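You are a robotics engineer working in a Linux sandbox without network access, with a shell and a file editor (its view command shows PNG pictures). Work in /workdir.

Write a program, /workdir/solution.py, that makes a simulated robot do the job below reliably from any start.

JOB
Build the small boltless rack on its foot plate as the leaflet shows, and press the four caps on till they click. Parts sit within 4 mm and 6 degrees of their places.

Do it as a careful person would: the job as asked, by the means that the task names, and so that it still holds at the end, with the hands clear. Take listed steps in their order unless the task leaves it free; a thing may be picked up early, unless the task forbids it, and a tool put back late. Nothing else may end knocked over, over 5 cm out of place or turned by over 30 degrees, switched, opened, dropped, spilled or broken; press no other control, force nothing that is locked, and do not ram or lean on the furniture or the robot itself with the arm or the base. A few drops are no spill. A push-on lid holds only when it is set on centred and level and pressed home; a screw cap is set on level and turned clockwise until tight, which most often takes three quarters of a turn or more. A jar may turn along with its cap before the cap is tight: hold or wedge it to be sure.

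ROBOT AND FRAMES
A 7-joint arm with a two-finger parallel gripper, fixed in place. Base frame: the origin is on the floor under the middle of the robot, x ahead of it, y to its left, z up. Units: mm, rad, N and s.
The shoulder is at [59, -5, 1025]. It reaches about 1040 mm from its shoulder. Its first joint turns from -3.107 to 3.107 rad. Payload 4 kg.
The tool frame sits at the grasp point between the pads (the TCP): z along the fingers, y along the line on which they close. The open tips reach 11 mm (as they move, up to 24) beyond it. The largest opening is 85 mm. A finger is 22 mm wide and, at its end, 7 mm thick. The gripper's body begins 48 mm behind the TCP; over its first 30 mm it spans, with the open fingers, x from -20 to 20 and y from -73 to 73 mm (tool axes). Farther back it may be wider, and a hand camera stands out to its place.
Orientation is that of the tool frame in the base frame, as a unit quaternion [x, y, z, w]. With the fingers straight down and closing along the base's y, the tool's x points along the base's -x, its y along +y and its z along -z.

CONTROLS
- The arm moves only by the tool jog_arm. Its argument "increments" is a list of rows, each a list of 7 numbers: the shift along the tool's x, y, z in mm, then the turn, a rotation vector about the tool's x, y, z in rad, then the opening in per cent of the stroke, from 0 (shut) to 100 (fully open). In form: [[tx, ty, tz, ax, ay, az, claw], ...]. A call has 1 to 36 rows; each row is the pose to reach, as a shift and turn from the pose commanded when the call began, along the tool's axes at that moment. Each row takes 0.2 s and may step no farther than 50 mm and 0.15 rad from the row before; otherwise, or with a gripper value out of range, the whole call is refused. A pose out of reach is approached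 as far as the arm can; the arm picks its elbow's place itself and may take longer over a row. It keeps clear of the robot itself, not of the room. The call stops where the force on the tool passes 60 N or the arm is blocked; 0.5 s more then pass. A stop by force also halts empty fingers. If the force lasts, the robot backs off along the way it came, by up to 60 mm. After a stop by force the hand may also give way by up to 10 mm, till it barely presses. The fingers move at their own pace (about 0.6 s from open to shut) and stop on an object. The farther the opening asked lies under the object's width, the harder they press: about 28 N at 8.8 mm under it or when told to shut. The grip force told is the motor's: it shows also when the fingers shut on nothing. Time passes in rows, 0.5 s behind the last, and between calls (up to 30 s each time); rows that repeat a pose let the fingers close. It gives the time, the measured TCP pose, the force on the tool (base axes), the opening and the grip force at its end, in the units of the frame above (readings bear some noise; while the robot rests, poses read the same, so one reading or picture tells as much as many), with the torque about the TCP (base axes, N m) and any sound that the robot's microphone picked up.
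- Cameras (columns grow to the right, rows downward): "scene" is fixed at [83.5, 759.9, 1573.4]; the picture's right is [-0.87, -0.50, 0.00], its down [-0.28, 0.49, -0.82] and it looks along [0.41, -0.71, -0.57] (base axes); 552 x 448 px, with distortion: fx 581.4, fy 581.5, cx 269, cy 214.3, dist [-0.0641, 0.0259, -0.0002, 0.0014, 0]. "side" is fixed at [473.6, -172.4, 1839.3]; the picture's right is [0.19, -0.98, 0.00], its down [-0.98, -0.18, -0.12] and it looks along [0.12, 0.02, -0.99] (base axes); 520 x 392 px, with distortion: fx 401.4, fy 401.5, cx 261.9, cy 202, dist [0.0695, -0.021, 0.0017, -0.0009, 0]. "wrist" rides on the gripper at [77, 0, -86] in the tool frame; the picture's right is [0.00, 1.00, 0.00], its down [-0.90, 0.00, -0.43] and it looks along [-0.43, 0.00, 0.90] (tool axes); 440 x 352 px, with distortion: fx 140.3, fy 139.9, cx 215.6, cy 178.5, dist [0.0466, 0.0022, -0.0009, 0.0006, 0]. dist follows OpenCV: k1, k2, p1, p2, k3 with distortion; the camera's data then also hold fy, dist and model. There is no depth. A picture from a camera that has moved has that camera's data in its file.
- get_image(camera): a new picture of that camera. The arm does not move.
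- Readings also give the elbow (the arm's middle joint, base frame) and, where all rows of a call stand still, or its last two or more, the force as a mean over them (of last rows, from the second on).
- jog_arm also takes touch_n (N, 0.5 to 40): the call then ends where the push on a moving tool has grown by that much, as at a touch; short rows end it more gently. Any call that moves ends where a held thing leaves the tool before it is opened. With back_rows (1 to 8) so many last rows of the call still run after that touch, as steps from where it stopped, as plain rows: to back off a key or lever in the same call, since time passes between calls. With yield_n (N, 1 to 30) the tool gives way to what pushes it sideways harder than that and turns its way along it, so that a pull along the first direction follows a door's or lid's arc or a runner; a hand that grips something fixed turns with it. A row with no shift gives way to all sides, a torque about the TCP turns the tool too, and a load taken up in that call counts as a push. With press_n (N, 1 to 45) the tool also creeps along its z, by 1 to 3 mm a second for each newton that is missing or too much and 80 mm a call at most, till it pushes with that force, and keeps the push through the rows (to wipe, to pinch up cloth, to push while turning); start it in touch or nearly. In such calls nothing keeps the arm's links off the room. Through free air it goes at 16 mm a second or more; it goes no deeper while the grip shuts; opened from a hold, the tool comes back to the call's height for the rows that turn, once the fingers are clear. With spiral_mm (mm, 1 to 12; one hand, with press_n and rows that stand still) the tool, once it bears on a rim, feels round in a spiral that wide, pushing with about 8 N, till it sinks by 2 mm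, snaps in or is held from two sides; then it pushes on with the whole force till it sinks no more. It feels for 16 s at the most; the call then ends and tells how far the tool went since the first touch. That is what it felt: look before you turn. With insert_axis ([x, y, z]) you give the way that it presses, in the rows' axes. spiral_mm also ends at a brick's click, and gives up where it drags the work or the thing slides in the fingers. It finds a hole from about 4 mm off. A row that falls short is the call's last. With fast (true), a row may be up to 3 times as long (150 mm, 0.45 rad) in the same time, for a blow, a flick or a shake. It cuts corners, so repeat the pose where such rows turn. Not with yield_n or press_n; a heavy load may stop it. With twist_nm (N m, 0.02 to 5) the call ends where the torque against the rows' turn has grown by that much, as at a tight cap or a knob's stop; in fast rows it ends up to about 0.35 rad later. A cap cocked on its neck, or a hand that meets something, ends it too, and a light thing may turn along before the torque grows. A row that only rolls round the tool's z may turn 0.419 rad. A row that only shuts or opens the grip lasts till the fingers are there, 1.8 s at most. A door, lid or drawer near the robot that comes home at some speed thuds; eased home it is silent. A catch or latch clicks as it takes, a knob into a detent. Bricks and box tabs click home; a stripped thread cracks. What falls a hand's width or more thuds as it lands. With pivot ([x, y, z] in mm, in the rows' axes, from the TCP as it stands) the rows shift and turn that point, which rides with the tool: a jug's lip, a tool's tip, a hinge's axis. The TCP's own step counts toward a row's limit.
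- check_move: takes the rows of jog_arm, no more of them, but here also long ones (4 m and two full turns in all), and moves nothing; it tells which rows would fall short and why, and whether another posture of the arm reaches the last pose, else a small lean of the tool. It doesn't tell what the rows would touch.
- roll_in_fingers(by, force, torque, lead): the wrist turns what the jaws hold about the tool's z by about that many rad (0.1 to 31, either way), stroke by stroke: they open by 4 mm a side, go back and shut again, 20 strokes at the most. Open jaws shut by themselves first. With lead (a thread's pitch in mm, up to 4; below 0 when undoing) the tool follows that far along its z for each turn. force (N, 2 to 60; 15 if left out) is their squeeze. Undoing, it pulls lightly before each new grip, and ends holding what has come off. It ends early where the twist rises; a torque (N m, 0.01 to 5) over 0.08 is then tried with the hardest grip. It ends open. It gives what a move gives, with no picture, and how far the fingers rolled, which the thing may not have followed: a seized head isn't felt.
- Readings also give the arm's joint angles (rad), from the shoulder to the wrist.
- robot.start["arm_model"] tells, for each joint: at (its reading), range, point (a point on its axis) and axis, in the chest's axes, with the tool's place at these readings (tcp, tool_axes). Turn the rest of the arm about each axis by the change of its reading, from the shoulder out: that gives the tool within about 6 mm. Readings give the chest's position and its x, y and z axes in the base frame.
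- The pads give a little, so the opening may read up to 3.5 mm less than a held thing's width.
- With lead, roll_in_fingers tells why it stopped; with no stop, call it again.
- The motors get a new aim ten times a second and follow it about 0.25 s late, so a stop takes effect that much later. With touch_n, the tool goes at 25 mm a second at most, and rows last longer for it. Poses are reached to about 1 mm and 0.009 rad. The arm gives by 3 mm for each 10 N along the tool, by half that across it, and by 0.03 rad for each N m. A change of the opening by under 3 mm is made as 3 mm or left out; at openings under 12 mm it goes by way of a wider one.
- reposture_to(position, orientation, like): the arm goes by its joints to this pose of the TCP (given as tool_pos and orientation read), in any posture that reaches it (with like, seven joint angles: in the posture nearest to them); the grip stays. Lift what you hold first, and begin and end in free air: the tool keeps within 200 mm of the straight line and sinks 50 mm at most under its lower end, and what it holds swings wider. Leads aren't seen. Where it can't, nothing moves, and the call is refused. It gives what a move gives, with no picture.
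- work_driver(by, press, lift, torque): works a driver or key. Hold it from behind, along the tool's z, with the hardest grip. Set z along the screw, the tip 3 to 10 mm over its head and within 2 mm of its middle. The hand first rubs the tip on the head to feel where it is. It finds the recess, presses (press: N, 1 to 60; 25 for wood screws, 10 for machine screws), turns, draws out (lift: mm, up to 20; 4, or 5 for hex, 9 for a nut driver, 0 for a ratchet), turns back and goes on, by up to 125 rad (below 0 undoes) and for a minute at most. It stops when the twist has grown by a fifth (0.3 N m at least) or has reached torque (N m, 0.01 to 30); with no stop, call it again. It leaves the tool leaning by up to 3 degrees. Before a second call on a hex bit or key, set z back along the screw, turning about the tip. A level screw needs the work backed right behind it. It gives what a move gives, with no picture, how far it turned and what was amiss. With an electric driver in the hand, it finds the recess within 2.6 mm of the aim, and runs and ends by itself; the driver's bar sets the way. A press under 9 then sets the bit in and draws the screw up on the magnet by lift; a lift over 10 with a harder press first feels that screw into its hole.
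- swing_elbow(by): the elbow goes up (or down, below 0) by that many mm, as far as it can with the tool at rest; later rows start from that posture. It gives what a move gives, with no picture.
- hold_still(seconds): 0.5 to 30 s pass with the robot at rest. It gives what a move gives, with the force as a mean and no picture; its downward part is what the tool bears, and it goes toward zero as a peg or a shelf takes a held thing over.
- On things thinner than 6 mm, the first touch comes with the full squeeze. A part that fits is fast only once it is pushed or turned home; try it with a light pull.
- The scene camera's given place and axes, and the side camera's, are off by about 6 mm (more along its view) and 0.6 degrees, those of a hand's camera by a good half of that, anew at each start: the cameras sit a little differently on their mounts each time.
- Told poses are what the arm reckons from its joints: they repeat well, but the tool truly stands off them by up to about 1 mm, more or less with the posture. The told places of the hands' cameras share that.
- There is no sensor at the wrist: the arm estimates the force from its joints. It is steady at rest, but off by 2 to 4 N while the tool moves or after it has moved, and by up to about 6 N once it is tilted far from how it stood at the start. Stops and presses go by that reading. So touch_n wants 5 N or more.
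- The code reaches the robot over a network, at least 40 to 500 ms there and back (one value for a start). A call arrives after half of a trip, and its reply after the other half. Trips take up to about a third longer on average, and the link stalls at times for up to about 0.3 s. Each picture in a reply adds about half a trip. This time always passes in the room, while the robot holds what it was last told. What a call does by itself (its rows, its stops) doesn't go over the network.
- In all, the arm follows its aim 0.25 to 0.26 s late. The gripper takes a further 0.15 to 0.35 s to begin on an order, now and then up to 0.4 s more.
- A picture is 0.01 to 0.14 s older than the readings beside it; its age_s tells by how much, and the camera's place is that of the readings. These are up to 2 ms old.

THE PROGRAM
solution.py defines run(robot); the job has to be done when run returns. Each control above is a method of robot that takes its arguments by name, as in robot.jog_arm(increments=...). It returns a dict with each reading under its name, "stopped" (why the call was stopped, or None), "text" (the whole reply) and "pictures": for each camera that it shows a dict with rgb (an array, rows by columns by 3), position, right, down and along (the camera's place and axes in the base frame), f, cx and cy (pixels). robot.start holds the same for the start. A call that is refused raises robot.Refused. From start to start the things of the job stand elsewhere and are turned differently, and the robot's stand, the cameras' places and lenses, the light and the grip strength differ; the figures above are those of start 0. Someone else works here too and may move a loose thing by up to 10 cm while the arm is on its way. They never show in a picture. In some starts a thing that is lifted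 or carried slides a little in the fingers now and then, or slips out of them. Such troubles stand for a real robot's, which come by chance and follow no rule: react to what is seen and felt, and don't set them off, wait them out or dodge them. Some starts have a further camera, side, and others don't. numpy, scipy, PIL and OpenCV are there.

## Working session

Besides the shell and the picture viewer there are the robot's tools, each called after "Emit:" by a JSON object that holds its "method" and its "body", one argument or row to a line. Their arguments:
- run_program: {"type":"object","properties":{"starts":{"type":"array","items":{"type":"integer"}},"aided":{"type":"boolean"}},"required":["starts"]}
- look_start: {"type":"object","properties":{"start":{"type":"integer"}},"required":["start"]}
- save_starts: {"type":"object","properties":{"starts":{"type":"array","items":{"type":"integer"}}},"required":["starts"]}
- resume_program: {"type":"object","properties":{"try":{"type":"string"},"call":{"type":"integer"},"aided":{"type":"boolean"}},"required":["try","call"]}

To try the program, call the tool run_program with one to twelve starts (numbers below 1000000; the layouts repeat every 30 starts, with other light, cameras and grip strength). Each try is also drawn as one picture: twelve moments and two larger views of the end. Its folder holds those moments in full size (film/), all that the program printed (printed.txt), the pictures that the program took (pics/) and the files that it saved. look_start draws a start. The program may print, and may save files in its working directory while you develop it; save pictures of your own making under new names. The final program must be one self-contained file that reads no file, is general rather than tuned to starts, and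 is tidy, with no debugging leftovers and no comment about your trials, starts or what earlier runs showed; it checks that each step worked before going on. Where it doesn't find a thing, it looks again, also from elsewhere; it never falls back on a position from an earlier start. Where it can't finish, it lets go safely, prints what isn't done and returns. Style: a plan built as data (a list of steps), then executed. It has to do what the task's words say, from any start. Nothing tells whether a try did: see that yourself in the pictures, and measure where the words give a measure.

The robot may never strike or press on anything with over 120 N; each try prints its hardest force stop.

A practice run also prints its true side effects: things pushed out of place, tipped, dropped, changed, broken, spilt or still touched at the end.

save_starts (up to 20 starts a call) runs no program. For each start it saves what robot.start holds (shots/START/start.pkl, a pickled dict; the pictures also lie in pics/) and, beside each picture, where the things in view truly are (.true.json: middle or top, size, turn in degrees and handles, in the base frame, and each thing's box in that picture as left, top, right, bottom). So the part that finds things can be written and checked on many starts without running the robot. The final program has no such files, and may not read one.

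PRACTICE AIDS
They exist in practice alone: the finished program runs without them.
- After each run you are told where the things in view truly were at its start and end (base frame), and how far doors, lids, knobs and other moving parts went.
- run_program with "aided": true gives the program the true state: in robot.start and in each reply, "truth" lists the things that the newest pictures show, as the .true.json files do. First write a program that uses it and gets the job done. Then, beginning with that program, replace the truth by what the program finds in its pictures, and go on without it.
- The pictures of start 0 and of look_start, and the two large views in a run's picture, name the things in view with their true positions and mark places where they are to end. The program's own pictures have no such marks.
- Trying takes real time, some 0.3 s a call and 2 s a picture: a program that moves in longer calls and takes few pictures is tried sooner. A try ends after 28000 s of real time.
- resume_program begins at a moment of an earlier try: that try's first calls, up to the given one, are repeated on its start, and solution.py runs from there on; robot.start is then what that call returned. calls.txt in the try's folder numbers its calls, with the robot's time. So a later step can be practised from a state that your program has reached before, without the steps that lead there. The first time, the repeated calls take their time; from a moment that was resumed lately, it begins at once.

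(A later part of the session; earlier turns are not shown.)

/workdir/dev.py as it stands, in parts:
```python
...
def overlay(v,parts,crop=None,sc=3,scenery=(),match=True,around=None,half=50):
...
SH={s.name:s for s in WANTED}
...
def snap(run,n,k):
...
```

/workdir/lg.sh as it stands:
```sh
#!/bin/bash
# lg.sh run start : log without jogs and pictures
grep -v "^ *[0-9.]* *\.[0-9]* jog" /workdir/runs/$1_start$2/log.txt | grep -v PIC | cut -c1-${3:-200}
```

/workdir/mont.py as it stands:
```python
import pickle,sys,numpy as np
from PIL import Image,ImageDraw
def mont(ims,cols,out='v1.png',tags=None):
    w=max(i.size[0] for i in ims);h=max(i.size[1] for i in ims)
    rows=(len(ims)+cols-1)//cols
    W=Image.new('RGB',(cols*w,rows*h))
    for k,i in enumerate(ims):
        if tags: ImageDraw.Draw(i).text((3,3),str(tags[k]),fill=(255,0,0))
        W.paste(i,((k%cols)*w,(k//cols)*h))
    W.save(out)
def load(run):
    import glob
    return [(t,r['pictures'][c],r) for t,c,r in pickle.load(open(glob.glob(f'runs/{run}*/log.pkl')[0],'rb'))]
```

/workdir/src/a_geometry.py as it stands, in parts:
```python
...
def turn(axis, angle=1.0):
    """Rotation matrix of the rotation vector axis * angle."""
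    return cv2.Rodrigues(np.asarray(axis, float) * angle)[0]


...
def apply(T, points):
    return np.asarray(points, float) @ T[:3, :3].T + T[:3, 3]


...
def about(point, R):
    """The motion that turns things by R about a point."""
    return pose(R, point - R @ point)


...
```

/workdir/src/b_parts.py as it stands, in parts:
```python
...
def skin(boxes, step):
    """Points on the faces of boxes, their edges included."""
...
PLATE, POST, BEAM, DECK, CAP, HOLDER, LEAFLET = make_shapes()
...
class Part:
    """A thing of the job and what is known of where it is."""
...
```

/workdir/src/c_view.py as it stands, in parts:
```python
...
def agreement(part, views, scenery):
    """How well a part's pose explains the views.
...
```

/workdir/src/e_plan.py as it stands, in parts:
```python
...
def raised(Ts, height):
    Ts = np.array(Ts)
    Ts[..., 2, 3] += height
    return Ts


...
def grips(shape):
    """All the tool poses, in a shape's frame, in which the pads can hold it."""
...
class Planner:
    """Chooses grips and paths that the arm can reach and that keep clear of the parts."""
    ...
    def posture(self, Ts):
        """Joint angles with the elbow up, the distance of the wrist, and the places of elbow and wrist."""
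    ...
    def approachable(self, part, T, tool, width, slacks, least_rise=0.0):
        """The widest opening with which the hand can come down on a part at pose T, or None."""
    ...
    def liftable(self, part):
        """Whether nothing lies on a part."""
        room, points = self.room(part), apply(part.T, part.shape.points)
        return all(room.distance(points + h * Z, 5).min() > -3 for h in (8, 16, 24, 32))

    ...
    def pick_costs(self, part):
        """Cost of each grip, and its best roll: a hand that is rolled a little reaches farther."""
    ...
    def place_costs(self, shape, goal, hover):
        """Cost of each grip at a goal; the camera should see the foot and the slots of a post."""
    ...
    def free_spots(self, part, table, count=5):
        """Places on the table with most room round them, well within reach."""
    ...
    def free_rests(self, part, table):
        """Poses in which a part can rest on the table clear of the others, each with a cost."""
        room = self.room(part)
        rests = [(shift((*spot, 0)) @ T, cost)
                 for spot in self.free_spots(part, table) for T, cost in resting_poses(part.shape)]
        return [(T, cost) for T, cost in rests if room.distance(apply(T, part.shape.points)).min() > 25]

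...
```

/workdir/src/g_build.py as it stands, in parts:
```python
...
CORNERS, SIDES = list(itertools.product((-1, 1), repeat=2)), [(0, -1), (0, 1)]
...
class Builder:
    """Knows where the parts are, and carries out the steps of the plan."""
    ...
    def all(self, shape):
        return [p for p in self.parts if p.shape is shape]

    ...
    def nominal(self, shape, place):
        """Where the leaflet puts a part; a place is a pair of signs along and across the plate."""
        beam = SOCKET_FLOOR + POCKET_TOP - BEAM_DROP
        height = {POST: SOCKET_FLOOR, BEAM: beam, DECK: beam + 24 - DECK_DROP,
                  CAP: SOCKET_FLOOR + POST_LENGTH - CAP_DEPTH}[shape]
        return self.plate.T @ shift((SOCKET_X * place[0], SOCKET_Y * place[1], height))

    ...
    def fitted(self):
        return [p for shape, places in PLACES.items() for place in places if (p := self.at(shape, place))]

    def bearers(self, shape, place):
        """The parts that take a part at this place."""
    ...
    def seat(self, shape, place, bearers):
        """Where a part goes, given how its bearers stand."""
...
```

View /workdir/v1.png

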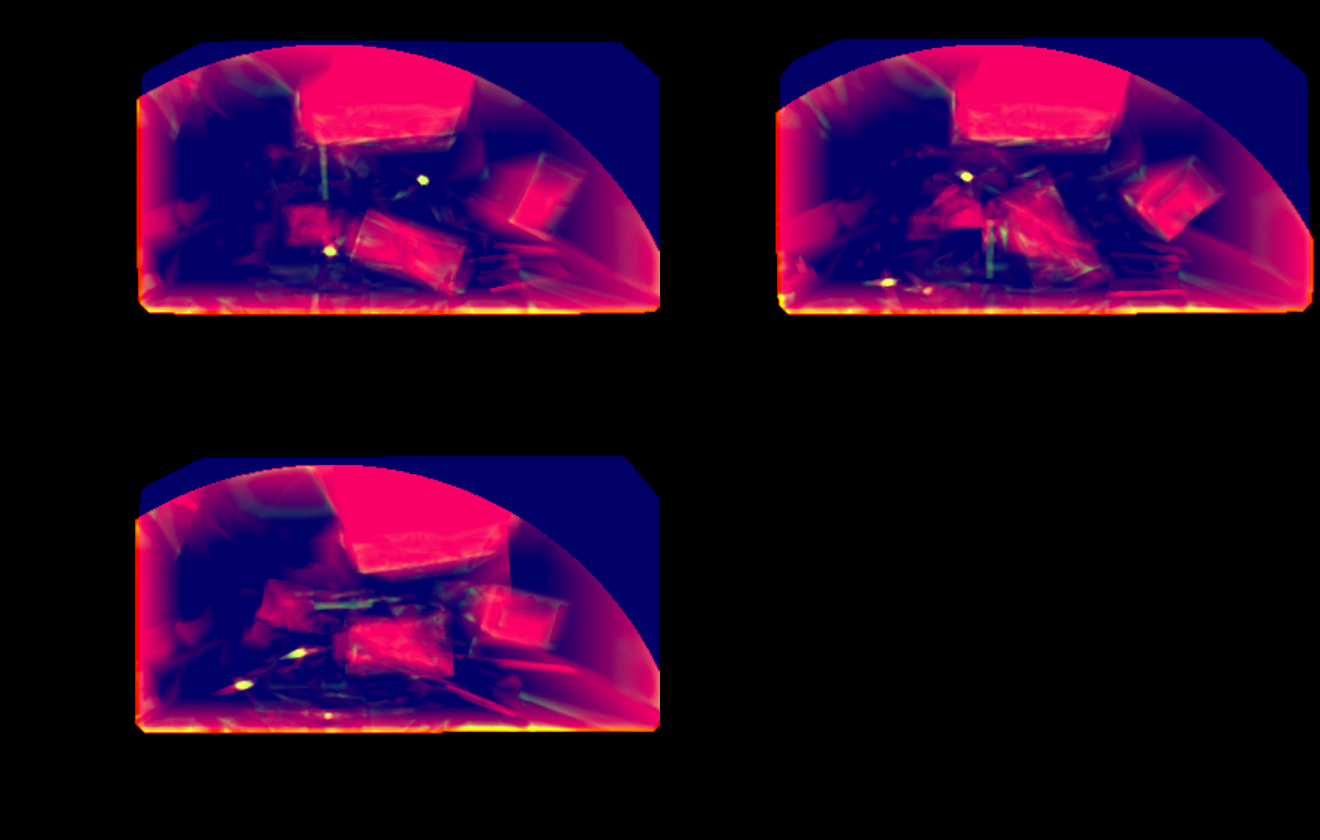

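```bash
cd /workdir; cat >> dev.py <<'E'

def last_survey(run,n,k=-1):
    f=sorted(glob.glob(f'runs/{run}_start{n}/survey*.pkl'))[k]; d=pickle.load(open(f,'rb'))
    parts=[Part(SH[a],T_) for a,T_,h in d['parts']]
    b=Builder.__new__(Builder); b.parts=parts; b.table=d['table']; b.planner=Planner(np.array([60,0,1024.8]),parts); b.held=None; b.pressed=set()
    return b
def plan_view(parts,extra=(),sc=1.0):
    im=Image.new('RGB',(int(1100*sc),int(720*sc)),(200,230,200)); d=ImageDraw.Draw(im)
    def P(p): return ((400-p[1])*sc,(1020-p[0])*sc)
    for T,boxes,col in [(p.T,p.shape.solid,(0,0,0)) for p in parts]+[(T,b,(255,0,0)) for T,b in extra]:
        for b in boxes:
            c=apply(T,skin([b],1e4)); h=cv2.convexHull(c[:,:2].astype('f4'))[:,0]
            d.polygon([P(p) for p in h],outline=col)
    return im
E
cat > t1.py <<'E'
exec(open('/workdir/dev.py').read())
ims=[]
for n in (12,17,22):
    b=last_survey('011',n); pl=b.planner; ims.append(plan_view(b.parts,sc=.8))
    shape=BEAM if n==22 else POST
    for p in b.all(shape):
        if p in b.fitted(): continue
        g=grips(shape); c,rolls=pl.pick_costs(p); ok=np.flatnonzero(np.isfinite(c))
        ap=[k for k in ok if pl.approachable(p,p.T,p.T@rolls[k]@g.G[k],g.width[k],(11,7,4))]
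        print(n,p.centre,p.T[:3,2],p.T[:3,0],'liftable',pl.liftable(p),'reach',len(ok),'appr',len(ap),sorted({(int(g.contact[k][2]),int(np.abs(g.G[k][:3,1]).argmax())) for k in ap}), 'lowest',apply(p.T,shape.corners)[:,2].min())
        print('   rests',len(pl.free_rests(p,b.table)),np.array(pl.free_spots(p,b.table)).tolist())
mont(ims,2)
E
python t1.py
```

```text
12 [702.    13.59 756.41] [1.   0.06 0.08] [-0.08 -0.    1.  ] liftable True reach 72 appr 42 [(50, 1), (80, 1), (115, 1), (136, 1), (148, 1)] lowest 740.0285787704483
   rests 120 [[500.0, 320.0], [580.0, 380.0], [440.0, 400.0], [440.0, 240.0], [680.0, 340.0]]
17 [686.36 -14.71 755.8 ] [ 0.94 -0.34  0.08] [-0.07  0.04  1.  ] liftable True reach 159 appr 39 [(50, 1), (80, 1), (115, 1), (136, 1)] lowest 739.1185415944784
   rests 120 [[520.0, 420.0], [660.0, 320.0], [620.0, 420.0], [720.0, 400.0], [820.0, 360.0]]
22 [ 591.82 -428.16  751.66] [-0.  0.  1.] [ 0.01  1.   -0.  ] liftable True reach 206 appr 131 [(12, 1)] lowest 739.378006280255
   rests 126 [[580.0, -40.0], [580.0, -140.0], [620.0, 460.0], [600.0, -640.0], [600.0, 360.0]]
22 [ 517.29 -348.68  751.35] [-0. -0.  1.] [-0.03 -1.   -0.  ] liftable True reach 282 appr 167 [(12, 1)] lowest 739.3225193963549
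   rests 102 [[580.0, -40.0], [580.0, -140.0], [620.0, 460.0], [560.0, -240.0], [600.0, 360.0]]
```

View /workdir/v1.png

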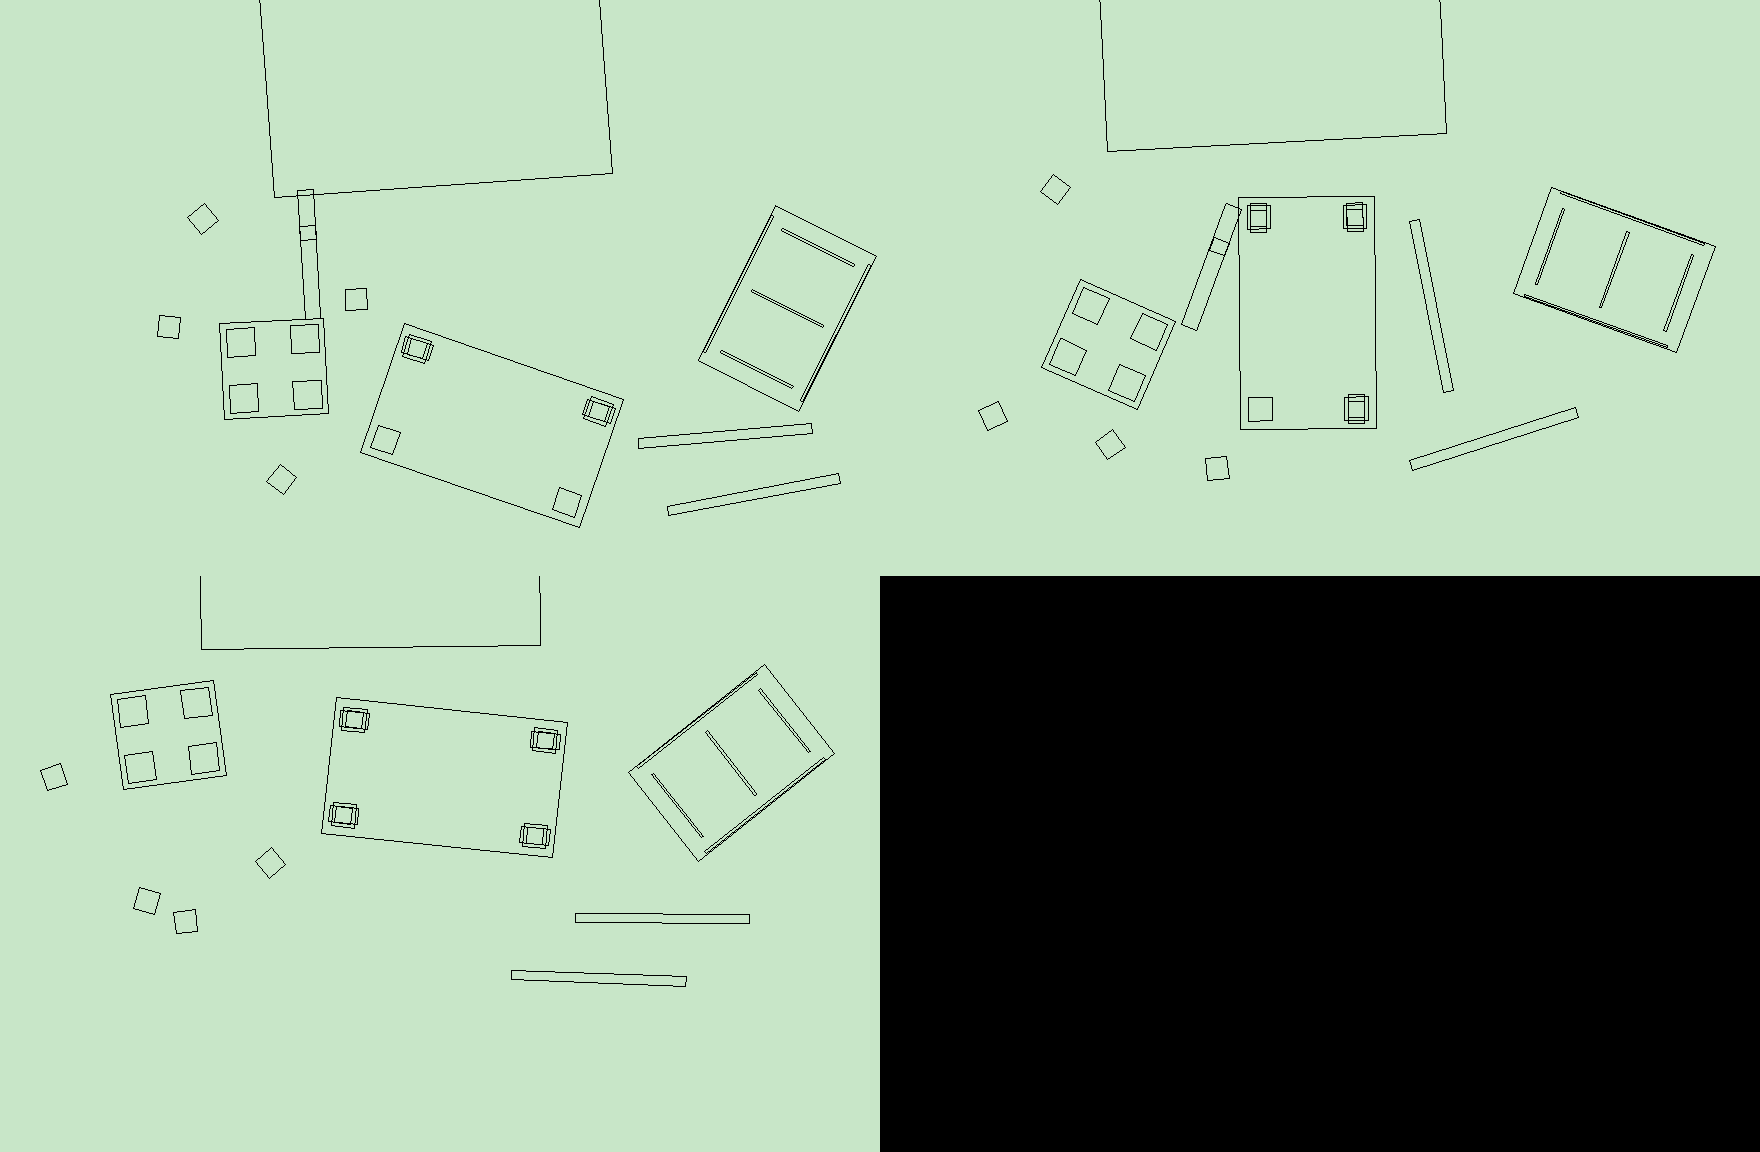

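```bash
cd /workdir; cat > t1.py <<'E'
exec(open('/workdir/dev.py').read())
b=last_survey('011',22); pl=b.planner
place=max(SIDES,key=lambda s:b.nominal(BEAM,s)[0,3]); seat=b.seat(BEAM,place,b.bearers(BEAM,place)); print(seat[:3,3])
p=b.all(BEAM)[0]; g=grips(BEAM)
for tip in (0.08,0.16,0.24,0.32,0.4):
  for sg in (1,-1):
    goal=seat@about(10*Z,turn(X,sg*tip)); c=pl.place_costs(BEAM,goal,68); ok=np.flatnonzero(np.isfinite(c))
    ap=[k for k in ok if pl.approachable(p,goal,goal@g.G[k],12,(3.5,),68)]
    pk=pl.pick_costs(p)[0]
    print(sg*tip,len(ok),len(ap),[(int(g.contact[k][0]),int(np.degrees(np.arcsin(g.G[k][0,2]))),round(c[k],1),round(pk[k],1),int(pl.posture(raised(goal@g.G[k],68)[None])[1][0])) for k in ap][:8])
E
python t1.py | sed 's/np.float64//g'; ./lg.sh 011 22 | grep -E "TAKE|TROUB" | head -20
```

```text
[ 827.35 -162.42  850.38]
0.08 0 0 []
-0.08 0 0 []
0.16 0 0 []
-0.16 0 0 []
0.24 0 0 []
-0.24 0 0 []
0.32 0 0 []
-0.32 141 80 [(0, 11, (1.5), (5.9), 725), (0, 0, (0.9), (0.9), 715), (0, -11, (0.8), (0.9), 711), (0, -22, (1.1), (1.0), 713), (0, 11, (1.5), (5.7), 725), (0, 0, (0.9), (0.7), 715), (0, -11, (0.8), (0.7), 711), (0, -22, (1.1), (0.9), 713)]
0.4 0 0 []
-0.4 201 104 [(0, 22, (1.2), (inf), 716), (0, 11, (0.5), (5.9), 699), (0, 0, (0.4), (0.9), 688), (0, -11, (0.4), (0.9), 684), (0, -22, (0.6), (1.0), 688), (0, -33, (1.0), (1.2), 699), (0, 22, (1.2), (inf), 716), (0, 11, (0.5), (5.7), 699)]
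 128.4  TAKE [537.  96. 820.] contact [  0.   0. 148.] close 0 lean 34/34 roll 0.00 open 42.0 final
 194.9  TAKE [678. 255. 820.] contact [  0.   0. 148.] close 0 lean 22/22 roll 0.00 open 42.0 final
 245.4  TAKE [559.  15. 820.] contact [  0.   0. 148.] close 0 lean 11/11 roll 0.00 open 42.0 final
 288.8  TAKE [634.  72. 750.] contact [  0.   0. 136.] close 0 lean 34/56 roll 0.00 open 42.0 stopover [600. 380. 740.]
 337.5  TAKE [600. 380. 820.] contact [  0.   0. 136.] close 0 lean 0/0 roll 0.00 open 42.0 final
 382.6 TROUBLE no beam can be reached
 459.1 TROUBLE no beam can be reached
 531.3 TROUBLE no beam can be reached
 601.3 TROUBLE no beam can be reached
 670.3 TROUBLE no beam can be reached
```

```bash
cd /workdir; ./lg.sh 011 5 330 | grep -B7 -A3 TROUBLE | cut -c1-330
```

```text
 243.2   rack foot [0.5, -0.2] q0.75/308 ; post [1.0, 0.0] q0.38/346
 243.2   INSPECT post mis 0.6 T[-0.3, 0.0, 0.9] t0/0 y0
 243.2 PUT post (1, 1)
 243.2  TAKE [790.   6. 750.] contact [ 0.  0. 80.] close 0 lean 22/23 roll 0.00 open 42.0 stopover [ 660. -280.  750.]
 254.9   confirm post [-1.3, -0.9, -0.0] [0.0, -0.0, -0.2] [  0.69   0.87 233.21] T[1.2, 1.8, -0.0] t90/90 y-0
 259.1   feel False left [-0.4, -0.1, -0.9] [-0.0, 0.0, -0.0]
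 268.3   held post pre T[0.6, 1.4, 0.5] t90/90 y0 fit [-0.7, 0.3, -0.2] [0.2, -0.1, -0.2] [  0.76   1.   174.69] post T[1.1, 1.1, 0.5] t90/90 y0
 268.3 TROUBLE the deck is not where it was
 268.3 RECOVER post 20.0
 273.5   held post pre T[0.6, 1.2, 0.3] t90/90 y0 fit [-0.1, -0.1, -0.3] [0.2, 0.0, 0.0] [  0.76   1.   174.88] post T[0.7, 1.3, 0.3] t90/90 y0
 279.3   feel True left [0.3, -0.3, 4.0] [0.1, -0.3, -0.2]
--
 419.3   feel False left [0.5, -0.3, 0.2] [0.2, -0.1, -0.0]
 432.8   held post pre T[-0.8, 0.0, -2.6] t0/0 y0 fit [0.6, 0.1, -0.0] [-0.0, -0.0, 0.0] [  0.72   0.68 176.39] post T[-1.4, -0.1, -2.6] t0/0 y0
 432.8   rack foot [0.4, -0.1] q0.79/136
 437.8   feel True left [0.9, 0.2, 7.3] [0.4, 0.1, 0.2]
 439.1   feel True left [0.6, 0.5, 7.3] [0.1, -0.1, 0.0]
 439.1   held post pre T[-0.9, 0.1, -2.9] t0/0 y-0 fit [-0.6, 0.1, -2.1] [-0.0, 0.2, 0.0] [  0.74   0.6  153.5 ] post T[-0.6, -0.1, -0.8] t0/0 y-0
 453.1   rack foot [0.2, 0.3] q0.68/229 ; post [0.2, 0.6] q0.19/355
 453.1 TROUBLE the post does not sit at its place
 453.1 RECOVER None 27.2
 519.6 SURVEY cpu 1 cam [ 1.92  1.21 -2.56] [-0.11  0.17  0.2 ] foot[469,-102,760] leaf[966,-183,837] post[673,179,760] deck[620,-421,758] beam[506,-400,752] beam[424,-435,752] post[530,-221,831] post[409,19,831] post[531,19,831] post[411,-221,831] cap[825,115,748] cap[720,-96,748] cap[674,-27,749] cap[489,364,749]
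 519.6 PUT beam (0, -1)
--
 691.1   feel True left [0.7, 0.4, 5.8] [-0.1, -0.3, -0.1]
 701.9   rack foot [-0.2, -0.5] q0.43/92 ; cap [-0.3, -1.5] q0.68/114 ; post [0.4, -0.7] q0.56/123
 701.9   INSPECT cap mis 1.9 T[0.9, 1.7, 1.9] t0/0 y0
 701.9 PRESS (-1, -1)
 709.1   feel True left [0.6, -0.4, 11.4] [-0.0, -0.1, 0.2]
 715.1 PUT cap (1, -1)
 715.1  TAKE [674. -27. 749.] contact [0.  0.  8.5] close 0 lean 0/0 roll 0.00 open 49.0 final
 723.0 TROUBLE the foot plate is not where it was
 723.0 RECOVER None 48.8
 790.4 SURVEY cpu 1 cam [ 1.92  1.21 -2.56] [-0.11  0.17  0.2 ] foot[470,-101,760] leaf[966,-182,837] post[673,180,760] deck[470,-102,885] post[530,-222,831] post[409,19,831] post[529,19,831] post[408,-221,831] cap[825,115,748] cap[720,-96,748] cap[674,-27,749] cap[529,-223,907] beam[530,-101,863] beam[410,-101,863]
 790.4 PUT cap (1, -1)
 790.4  TAKE [674. -27. 749.] contact [0.  0.  8.5] close 0 lean 0/0 roll 0.00 open 49.0 final
 799.8 TROUBLE the cap is not where it was
 799.8 RECOVER None 49.2
 867.9 SURVEY cpu 1 cam [ 1.92  1.21 -2.56] [-0.11  0.17  0.2 ] foot[469,-101,760] leaf[966,-181,837] post[673,180,760] deck[470,-102,885] post[530,-222,831] post[409,19,831] post[529,19,831] post[408,-221,831] cap[825,115,748] cap[720,-96,748] cap[674,-27,749] cap[529,-223,907] beam[529,-101,863] beam[409,-101,863]
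 867.9 PUT cap (1, -1)
```

```bash
cd /workdir; ./lg.sh 011 13 330 | grep -B6 -A2 TROUBLE | cut -c1-330;  ./lg.sh 011 17 330 | grep -B4 -A2 "post is not" | cut -c1-330; ./lg.sh 011 25 330 | grep -E "SURVEY|TROUB"
```

```text
 418.7   rack foot [-0.9, 0.2] q0.64/195 ; beam [0.0, 0.1] q0.89/282 ; post [-0.5, 0.0] q0.47/143 ; post [-0.6, -0.2] q0.56/148
 418.7   INSPECT beam mis 0.8 T[-1.2, -0.7, -0.6] t0/0 y-0
 418.7 PUT beam (0, 1)
 418.7  TAKE [ 536. -422.  752.] contact [ 0.  0. 12.] close 1 lean 0/0 roll 0.00 open 34.0 final
 431.5   confirm beam [-0.2, 0.3, 0.0] [0.0, -0.0, -0.0] [  1.     1.   149.52] T[-1.9, 1.6, 0.1] t0/0 y0
 434.3   feel False left [0.2, 0.1, -0.3] [0.0, -0.0, 0.0]
 437.9 TROUBLE the part fell out of the fingers
 437.9 RECOVER beam 0.0
 511.6 SURVEY cpu 7 cam [-2.6   0.46  3.27] [0.16 0.21 0.17] foot[623,-88,761] leaf[984,-138,837] post[676,180,760] deck[673,-391,758] beam[682,-78,864] post[582,-216,832] post[663,40,832] post[701,-197,832] post[545,22,832] cap[461,-146,748] cap[810,159,748] cap[699,297,748] cap[580,201,748] beam[533,-422,752]
--
 748.5   held cap pre T[-0.4, 0.5, 1.6] t9/0 y-0 fit [0.1, -0.1, -0.0] [0.0, -0.0, -0.0] [ 0.89  0.95 35.96] post T[-0.5, 0.5, 1.6] t9/0 y-0
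 748.5   rack foot [-0.4, 0.2] q0.31/45 ; post [0.3, 0.0] q0.61/99
 751.8   feel True left [0.2, -0.6, 7.4] [0.1, -0.1, -0.1]
 753.0   feel False left [0.3, -0.5, 7.3] [-0.0, -0.3, -0.1]
 753.0   held cap pre T[-1.0, 1.1, 1.0] t10/0 y-0 fit [-0.0, -0.1, -0.0] [0.0, -0.0, -0.0] [ 0.87  0.97 35.95] post T[-0.9, 1.2, 1.0] t10/0 y-0
 765.2   rack foot [0.4, -0.3] q0.58/82 ; cap [-0.0, -0.2] q0.19/115 ; post [0.4, 0.0] q0.65/107
 765.2 TROUBLE the cap does not sit at its place
 765.2 RECOVER None 34.4
 831.4 SURVEY cpu 6 cam [-2.6   0.46  3.27] [0.16 0.21 0.17] foot[624,-87,761] leaf[985,-140,837] post[676,180,760] deck[624,-89,885] post[582,-217,832] post[663,39,832] post[700,-198,832] post[544,21,831] cap[581,-217,913]t6 cap[811,159,748] cap[701,-197,908] cap[663,38,908] beam[683,-78,863] beam[564,-97,863]
 224.2   rack foot [0.2, -0.6] q0.64/171 ; post [-0.0, -0.4] q0.79/384
 224.2   INSPECT post mis 0.5 T[-0.5, -0.0, 0.3] t0/0 y-0
 224.2 PUT post (-1, -1)
 224.2  TAKE [765.  35. 750.] contact [  0.   0. 136.] close 0 lean 34/56 roll 0.00 open 42.0 final
 235.4 TROUBLE the post is not where it was
 235.4 RECOVER None 42.0
 339.9 SURVEY cpu 16 cam [-2.38  2.69 -3.12] [-0.17 -0.03 -0.1 ] foot[629,-135,761] leaf[984,-90,837] post[589,114,760] deck[682,-518,758] beam[638,-290,752] beam[471,-367,752] post[749,-194,832] post[686,-15,756]t85 post[747,-74,832] cap[783,181,748] cap[499,258,748] cap[464,112,748] cap[434,-22,748] post[775,85,750]t89
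 119.7 SURVEY cpu 35 cam [-1.52 -0.7  -6.43] [-0.23 -0.06 -0.16] foot[598,-197,761] leaf[989,-164,837] post[677,51,760] deck[726,-529,758] beam[540,-481,752] beam[455,-504,752] post[711,224,820] post[551,127,820] post[539,38,820] post[587,-38,759]t83 cap[415,104,748] cap[476,313,748] cap[468,75,748]
 708.9 TROUBLE no loose cap was found
 782.3 SURVEY cpu 9 cam [-1.52 -0.7  -6.43] [-0.23 -0.06 -0.16] foot[598,-197,760] leaf[989,-165,837] post[678,53,760] deck[599,-198,885] post[510,-299,832] post[732,-208,831] post[685,-95,831] post[464,-188,832] cap[732,-207,907] cap[685,-96,907] cap[510,-299,908] cap[502,-31,748] beam[621,-253,863] beam[575,-142,863]
 916.9 SURVEY cpu 5 cam [-1.52 -0.7  -6.43] [-0.23 -0.06 -0.16] foot[598,-197,760] leaf[989,-165,837] post[678,53,760] deck[599,-198,885] post[510,-299,832] post[732,-209,831] post[686,-96,831] post[464,-187,832] cap[732,-207,907] cap[686,-97,907] cap[510,-298,908] cap[464,-187,908] beam[621,-252,863] beam[575,-141,863]
```

```bash
cd /workdir; ./lg.sh 011 5 330 | grep SURVEY | head -2 | cut -c60-200; grep -B3 "TROUBLE" runs/011_start5/log.txt | grep -E "PIC|TROUB"; grep -B12 "post does not sit" runs/011_start5/log.txt | grep PIC;  ./lg.sh 011 5 330 | grep -A4 "867.9 PUT"
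```

```text
0.2 ] foot[469,-102,761] leaf[966,-181,837] post[672,180,760] deck[620,-420,758] beam[506,-399,752] beam[424,-435,752] post[590,1,820] post[7
.2 ] foot[469,-101,760] leaf[966,-182,837] post[673,180,760] deck[620,-420,758] beam[506,-398,752] beam[424,-434,752] post[530,-222,831] post
 268.3   PIC 28
 268.3 TROUBLE the deck is not where it was
 453.1   PIC 48
 453.1 TROUBLE the post does not sit at its place
 723.0   PIC 77
 723.0 TROUBLE the foot plate is not where it was
 799.8   PIC 90
 799.8 TROUBLE the cap is not where it was
 439.1   PIC 46
 447.2   PIC 47
 453.1   PIC 48
 867.9 PUT cap (1, -1)
 867.9  TAKE [674. -27. 749.] contact [0.  0.  8.5] close 0 lean 0/0 roll 0.00 open 49.0 final
 880.0   confirm cap [0.3, -0.6, 0.0] [-0.0, -0.0, -0.1] [ 0.84  0.42 50.96] T[-0.0, 0.2, -0.6] t0/0 y-1
 882.6   feel False left [-0.5, -0.0, 0.4] [-0.0, -0.1, -0.2]
 891.2   held cap pre T[-0.4, 0.7, -0.2] t0/0 y1 fit [0.2, 0.1, -0.0] [0.0, -0.0, 0.0] [ 0.91  0.96 36.16] post T[-0.6, 0.6, -0.2] t0/0 y1
```

```bash
cd /workdir; cat > t1.py <<'E'
exec(open('/workdir/dev.py').read())
ims=[]
for k in (28,47,48,77,90):
    v,parts,held,s=snap('011',5,k)
    ims.append(overlay(v,[p for p in parts if p.shape is not LEAFLET],sc=2,scenery=parts).resize((660,528)))
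    print(k,[(p.shape.name[:4],np.round(p.centre).astype(int).tolist()[:2],np.round(agreement(p,[v],parts),2).tolist()) for p in parts if np.linalg.norm(p.centre-v.eye)<400 and agreement(p,[v],parts)[2]>15])
mont(ims,3)
E
python t1.py
```

```text
28 [('foot', [470, -101], [0.15, 0.58, 55.62]), ('deck', [620, -420], [0.0, 0.0, 24.0]), ('post', [530, -222], [0.09, 0.91, 54.0]), ('post', [659, -199], [0.5, 0.99, 173.17]), ('cap', [674, -27], [0.28, 0.29, 15.39])]
47 [('foot', [470, -101], [0.67, 0.74, 115.86]), ('beam', [424, -434], [0.62, 0.92, 36.0]), ('post', [409, 18], [0.12, 0.89, 188.39]), ('post', [530, 19], [0.51, 0.75, 33.0]), ('post', [411, -221], [0.18, 0.86, 178.78])]
48 [('foot', [470, -101], [0.69, 0.86, 112.61]), ('post', [409, 18], [0.31, 0.97, 164.48]), ('post', [530, 19], [0.28, 0.96, 54.0])]
77 [('foot', [469, -101], [0.04, 0.3, 32.35]), ('post', [673, 179], [0.52, 0.96, 75.96]), ('cap', [825, 115], [0.82, 0.91, 26.0]), ('cap', [720, -96], [0.92, 0.97, 48.19]), ('cap', [674, -27], [0.74, 0.37, 51.02])]
90 [('foot', [470, -101], [0.02, 0.32, 46.91]), ('post', [673, 180], [0.47, 0.94, 75.5]), ('cap', [825, 115], [0.76, 0.89, 22.0]), ('cap', [720, -96], [0.77, 0.97, 48.18]), ('cap', [674, -27], [0.72, 0.39, 50.84])]
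```

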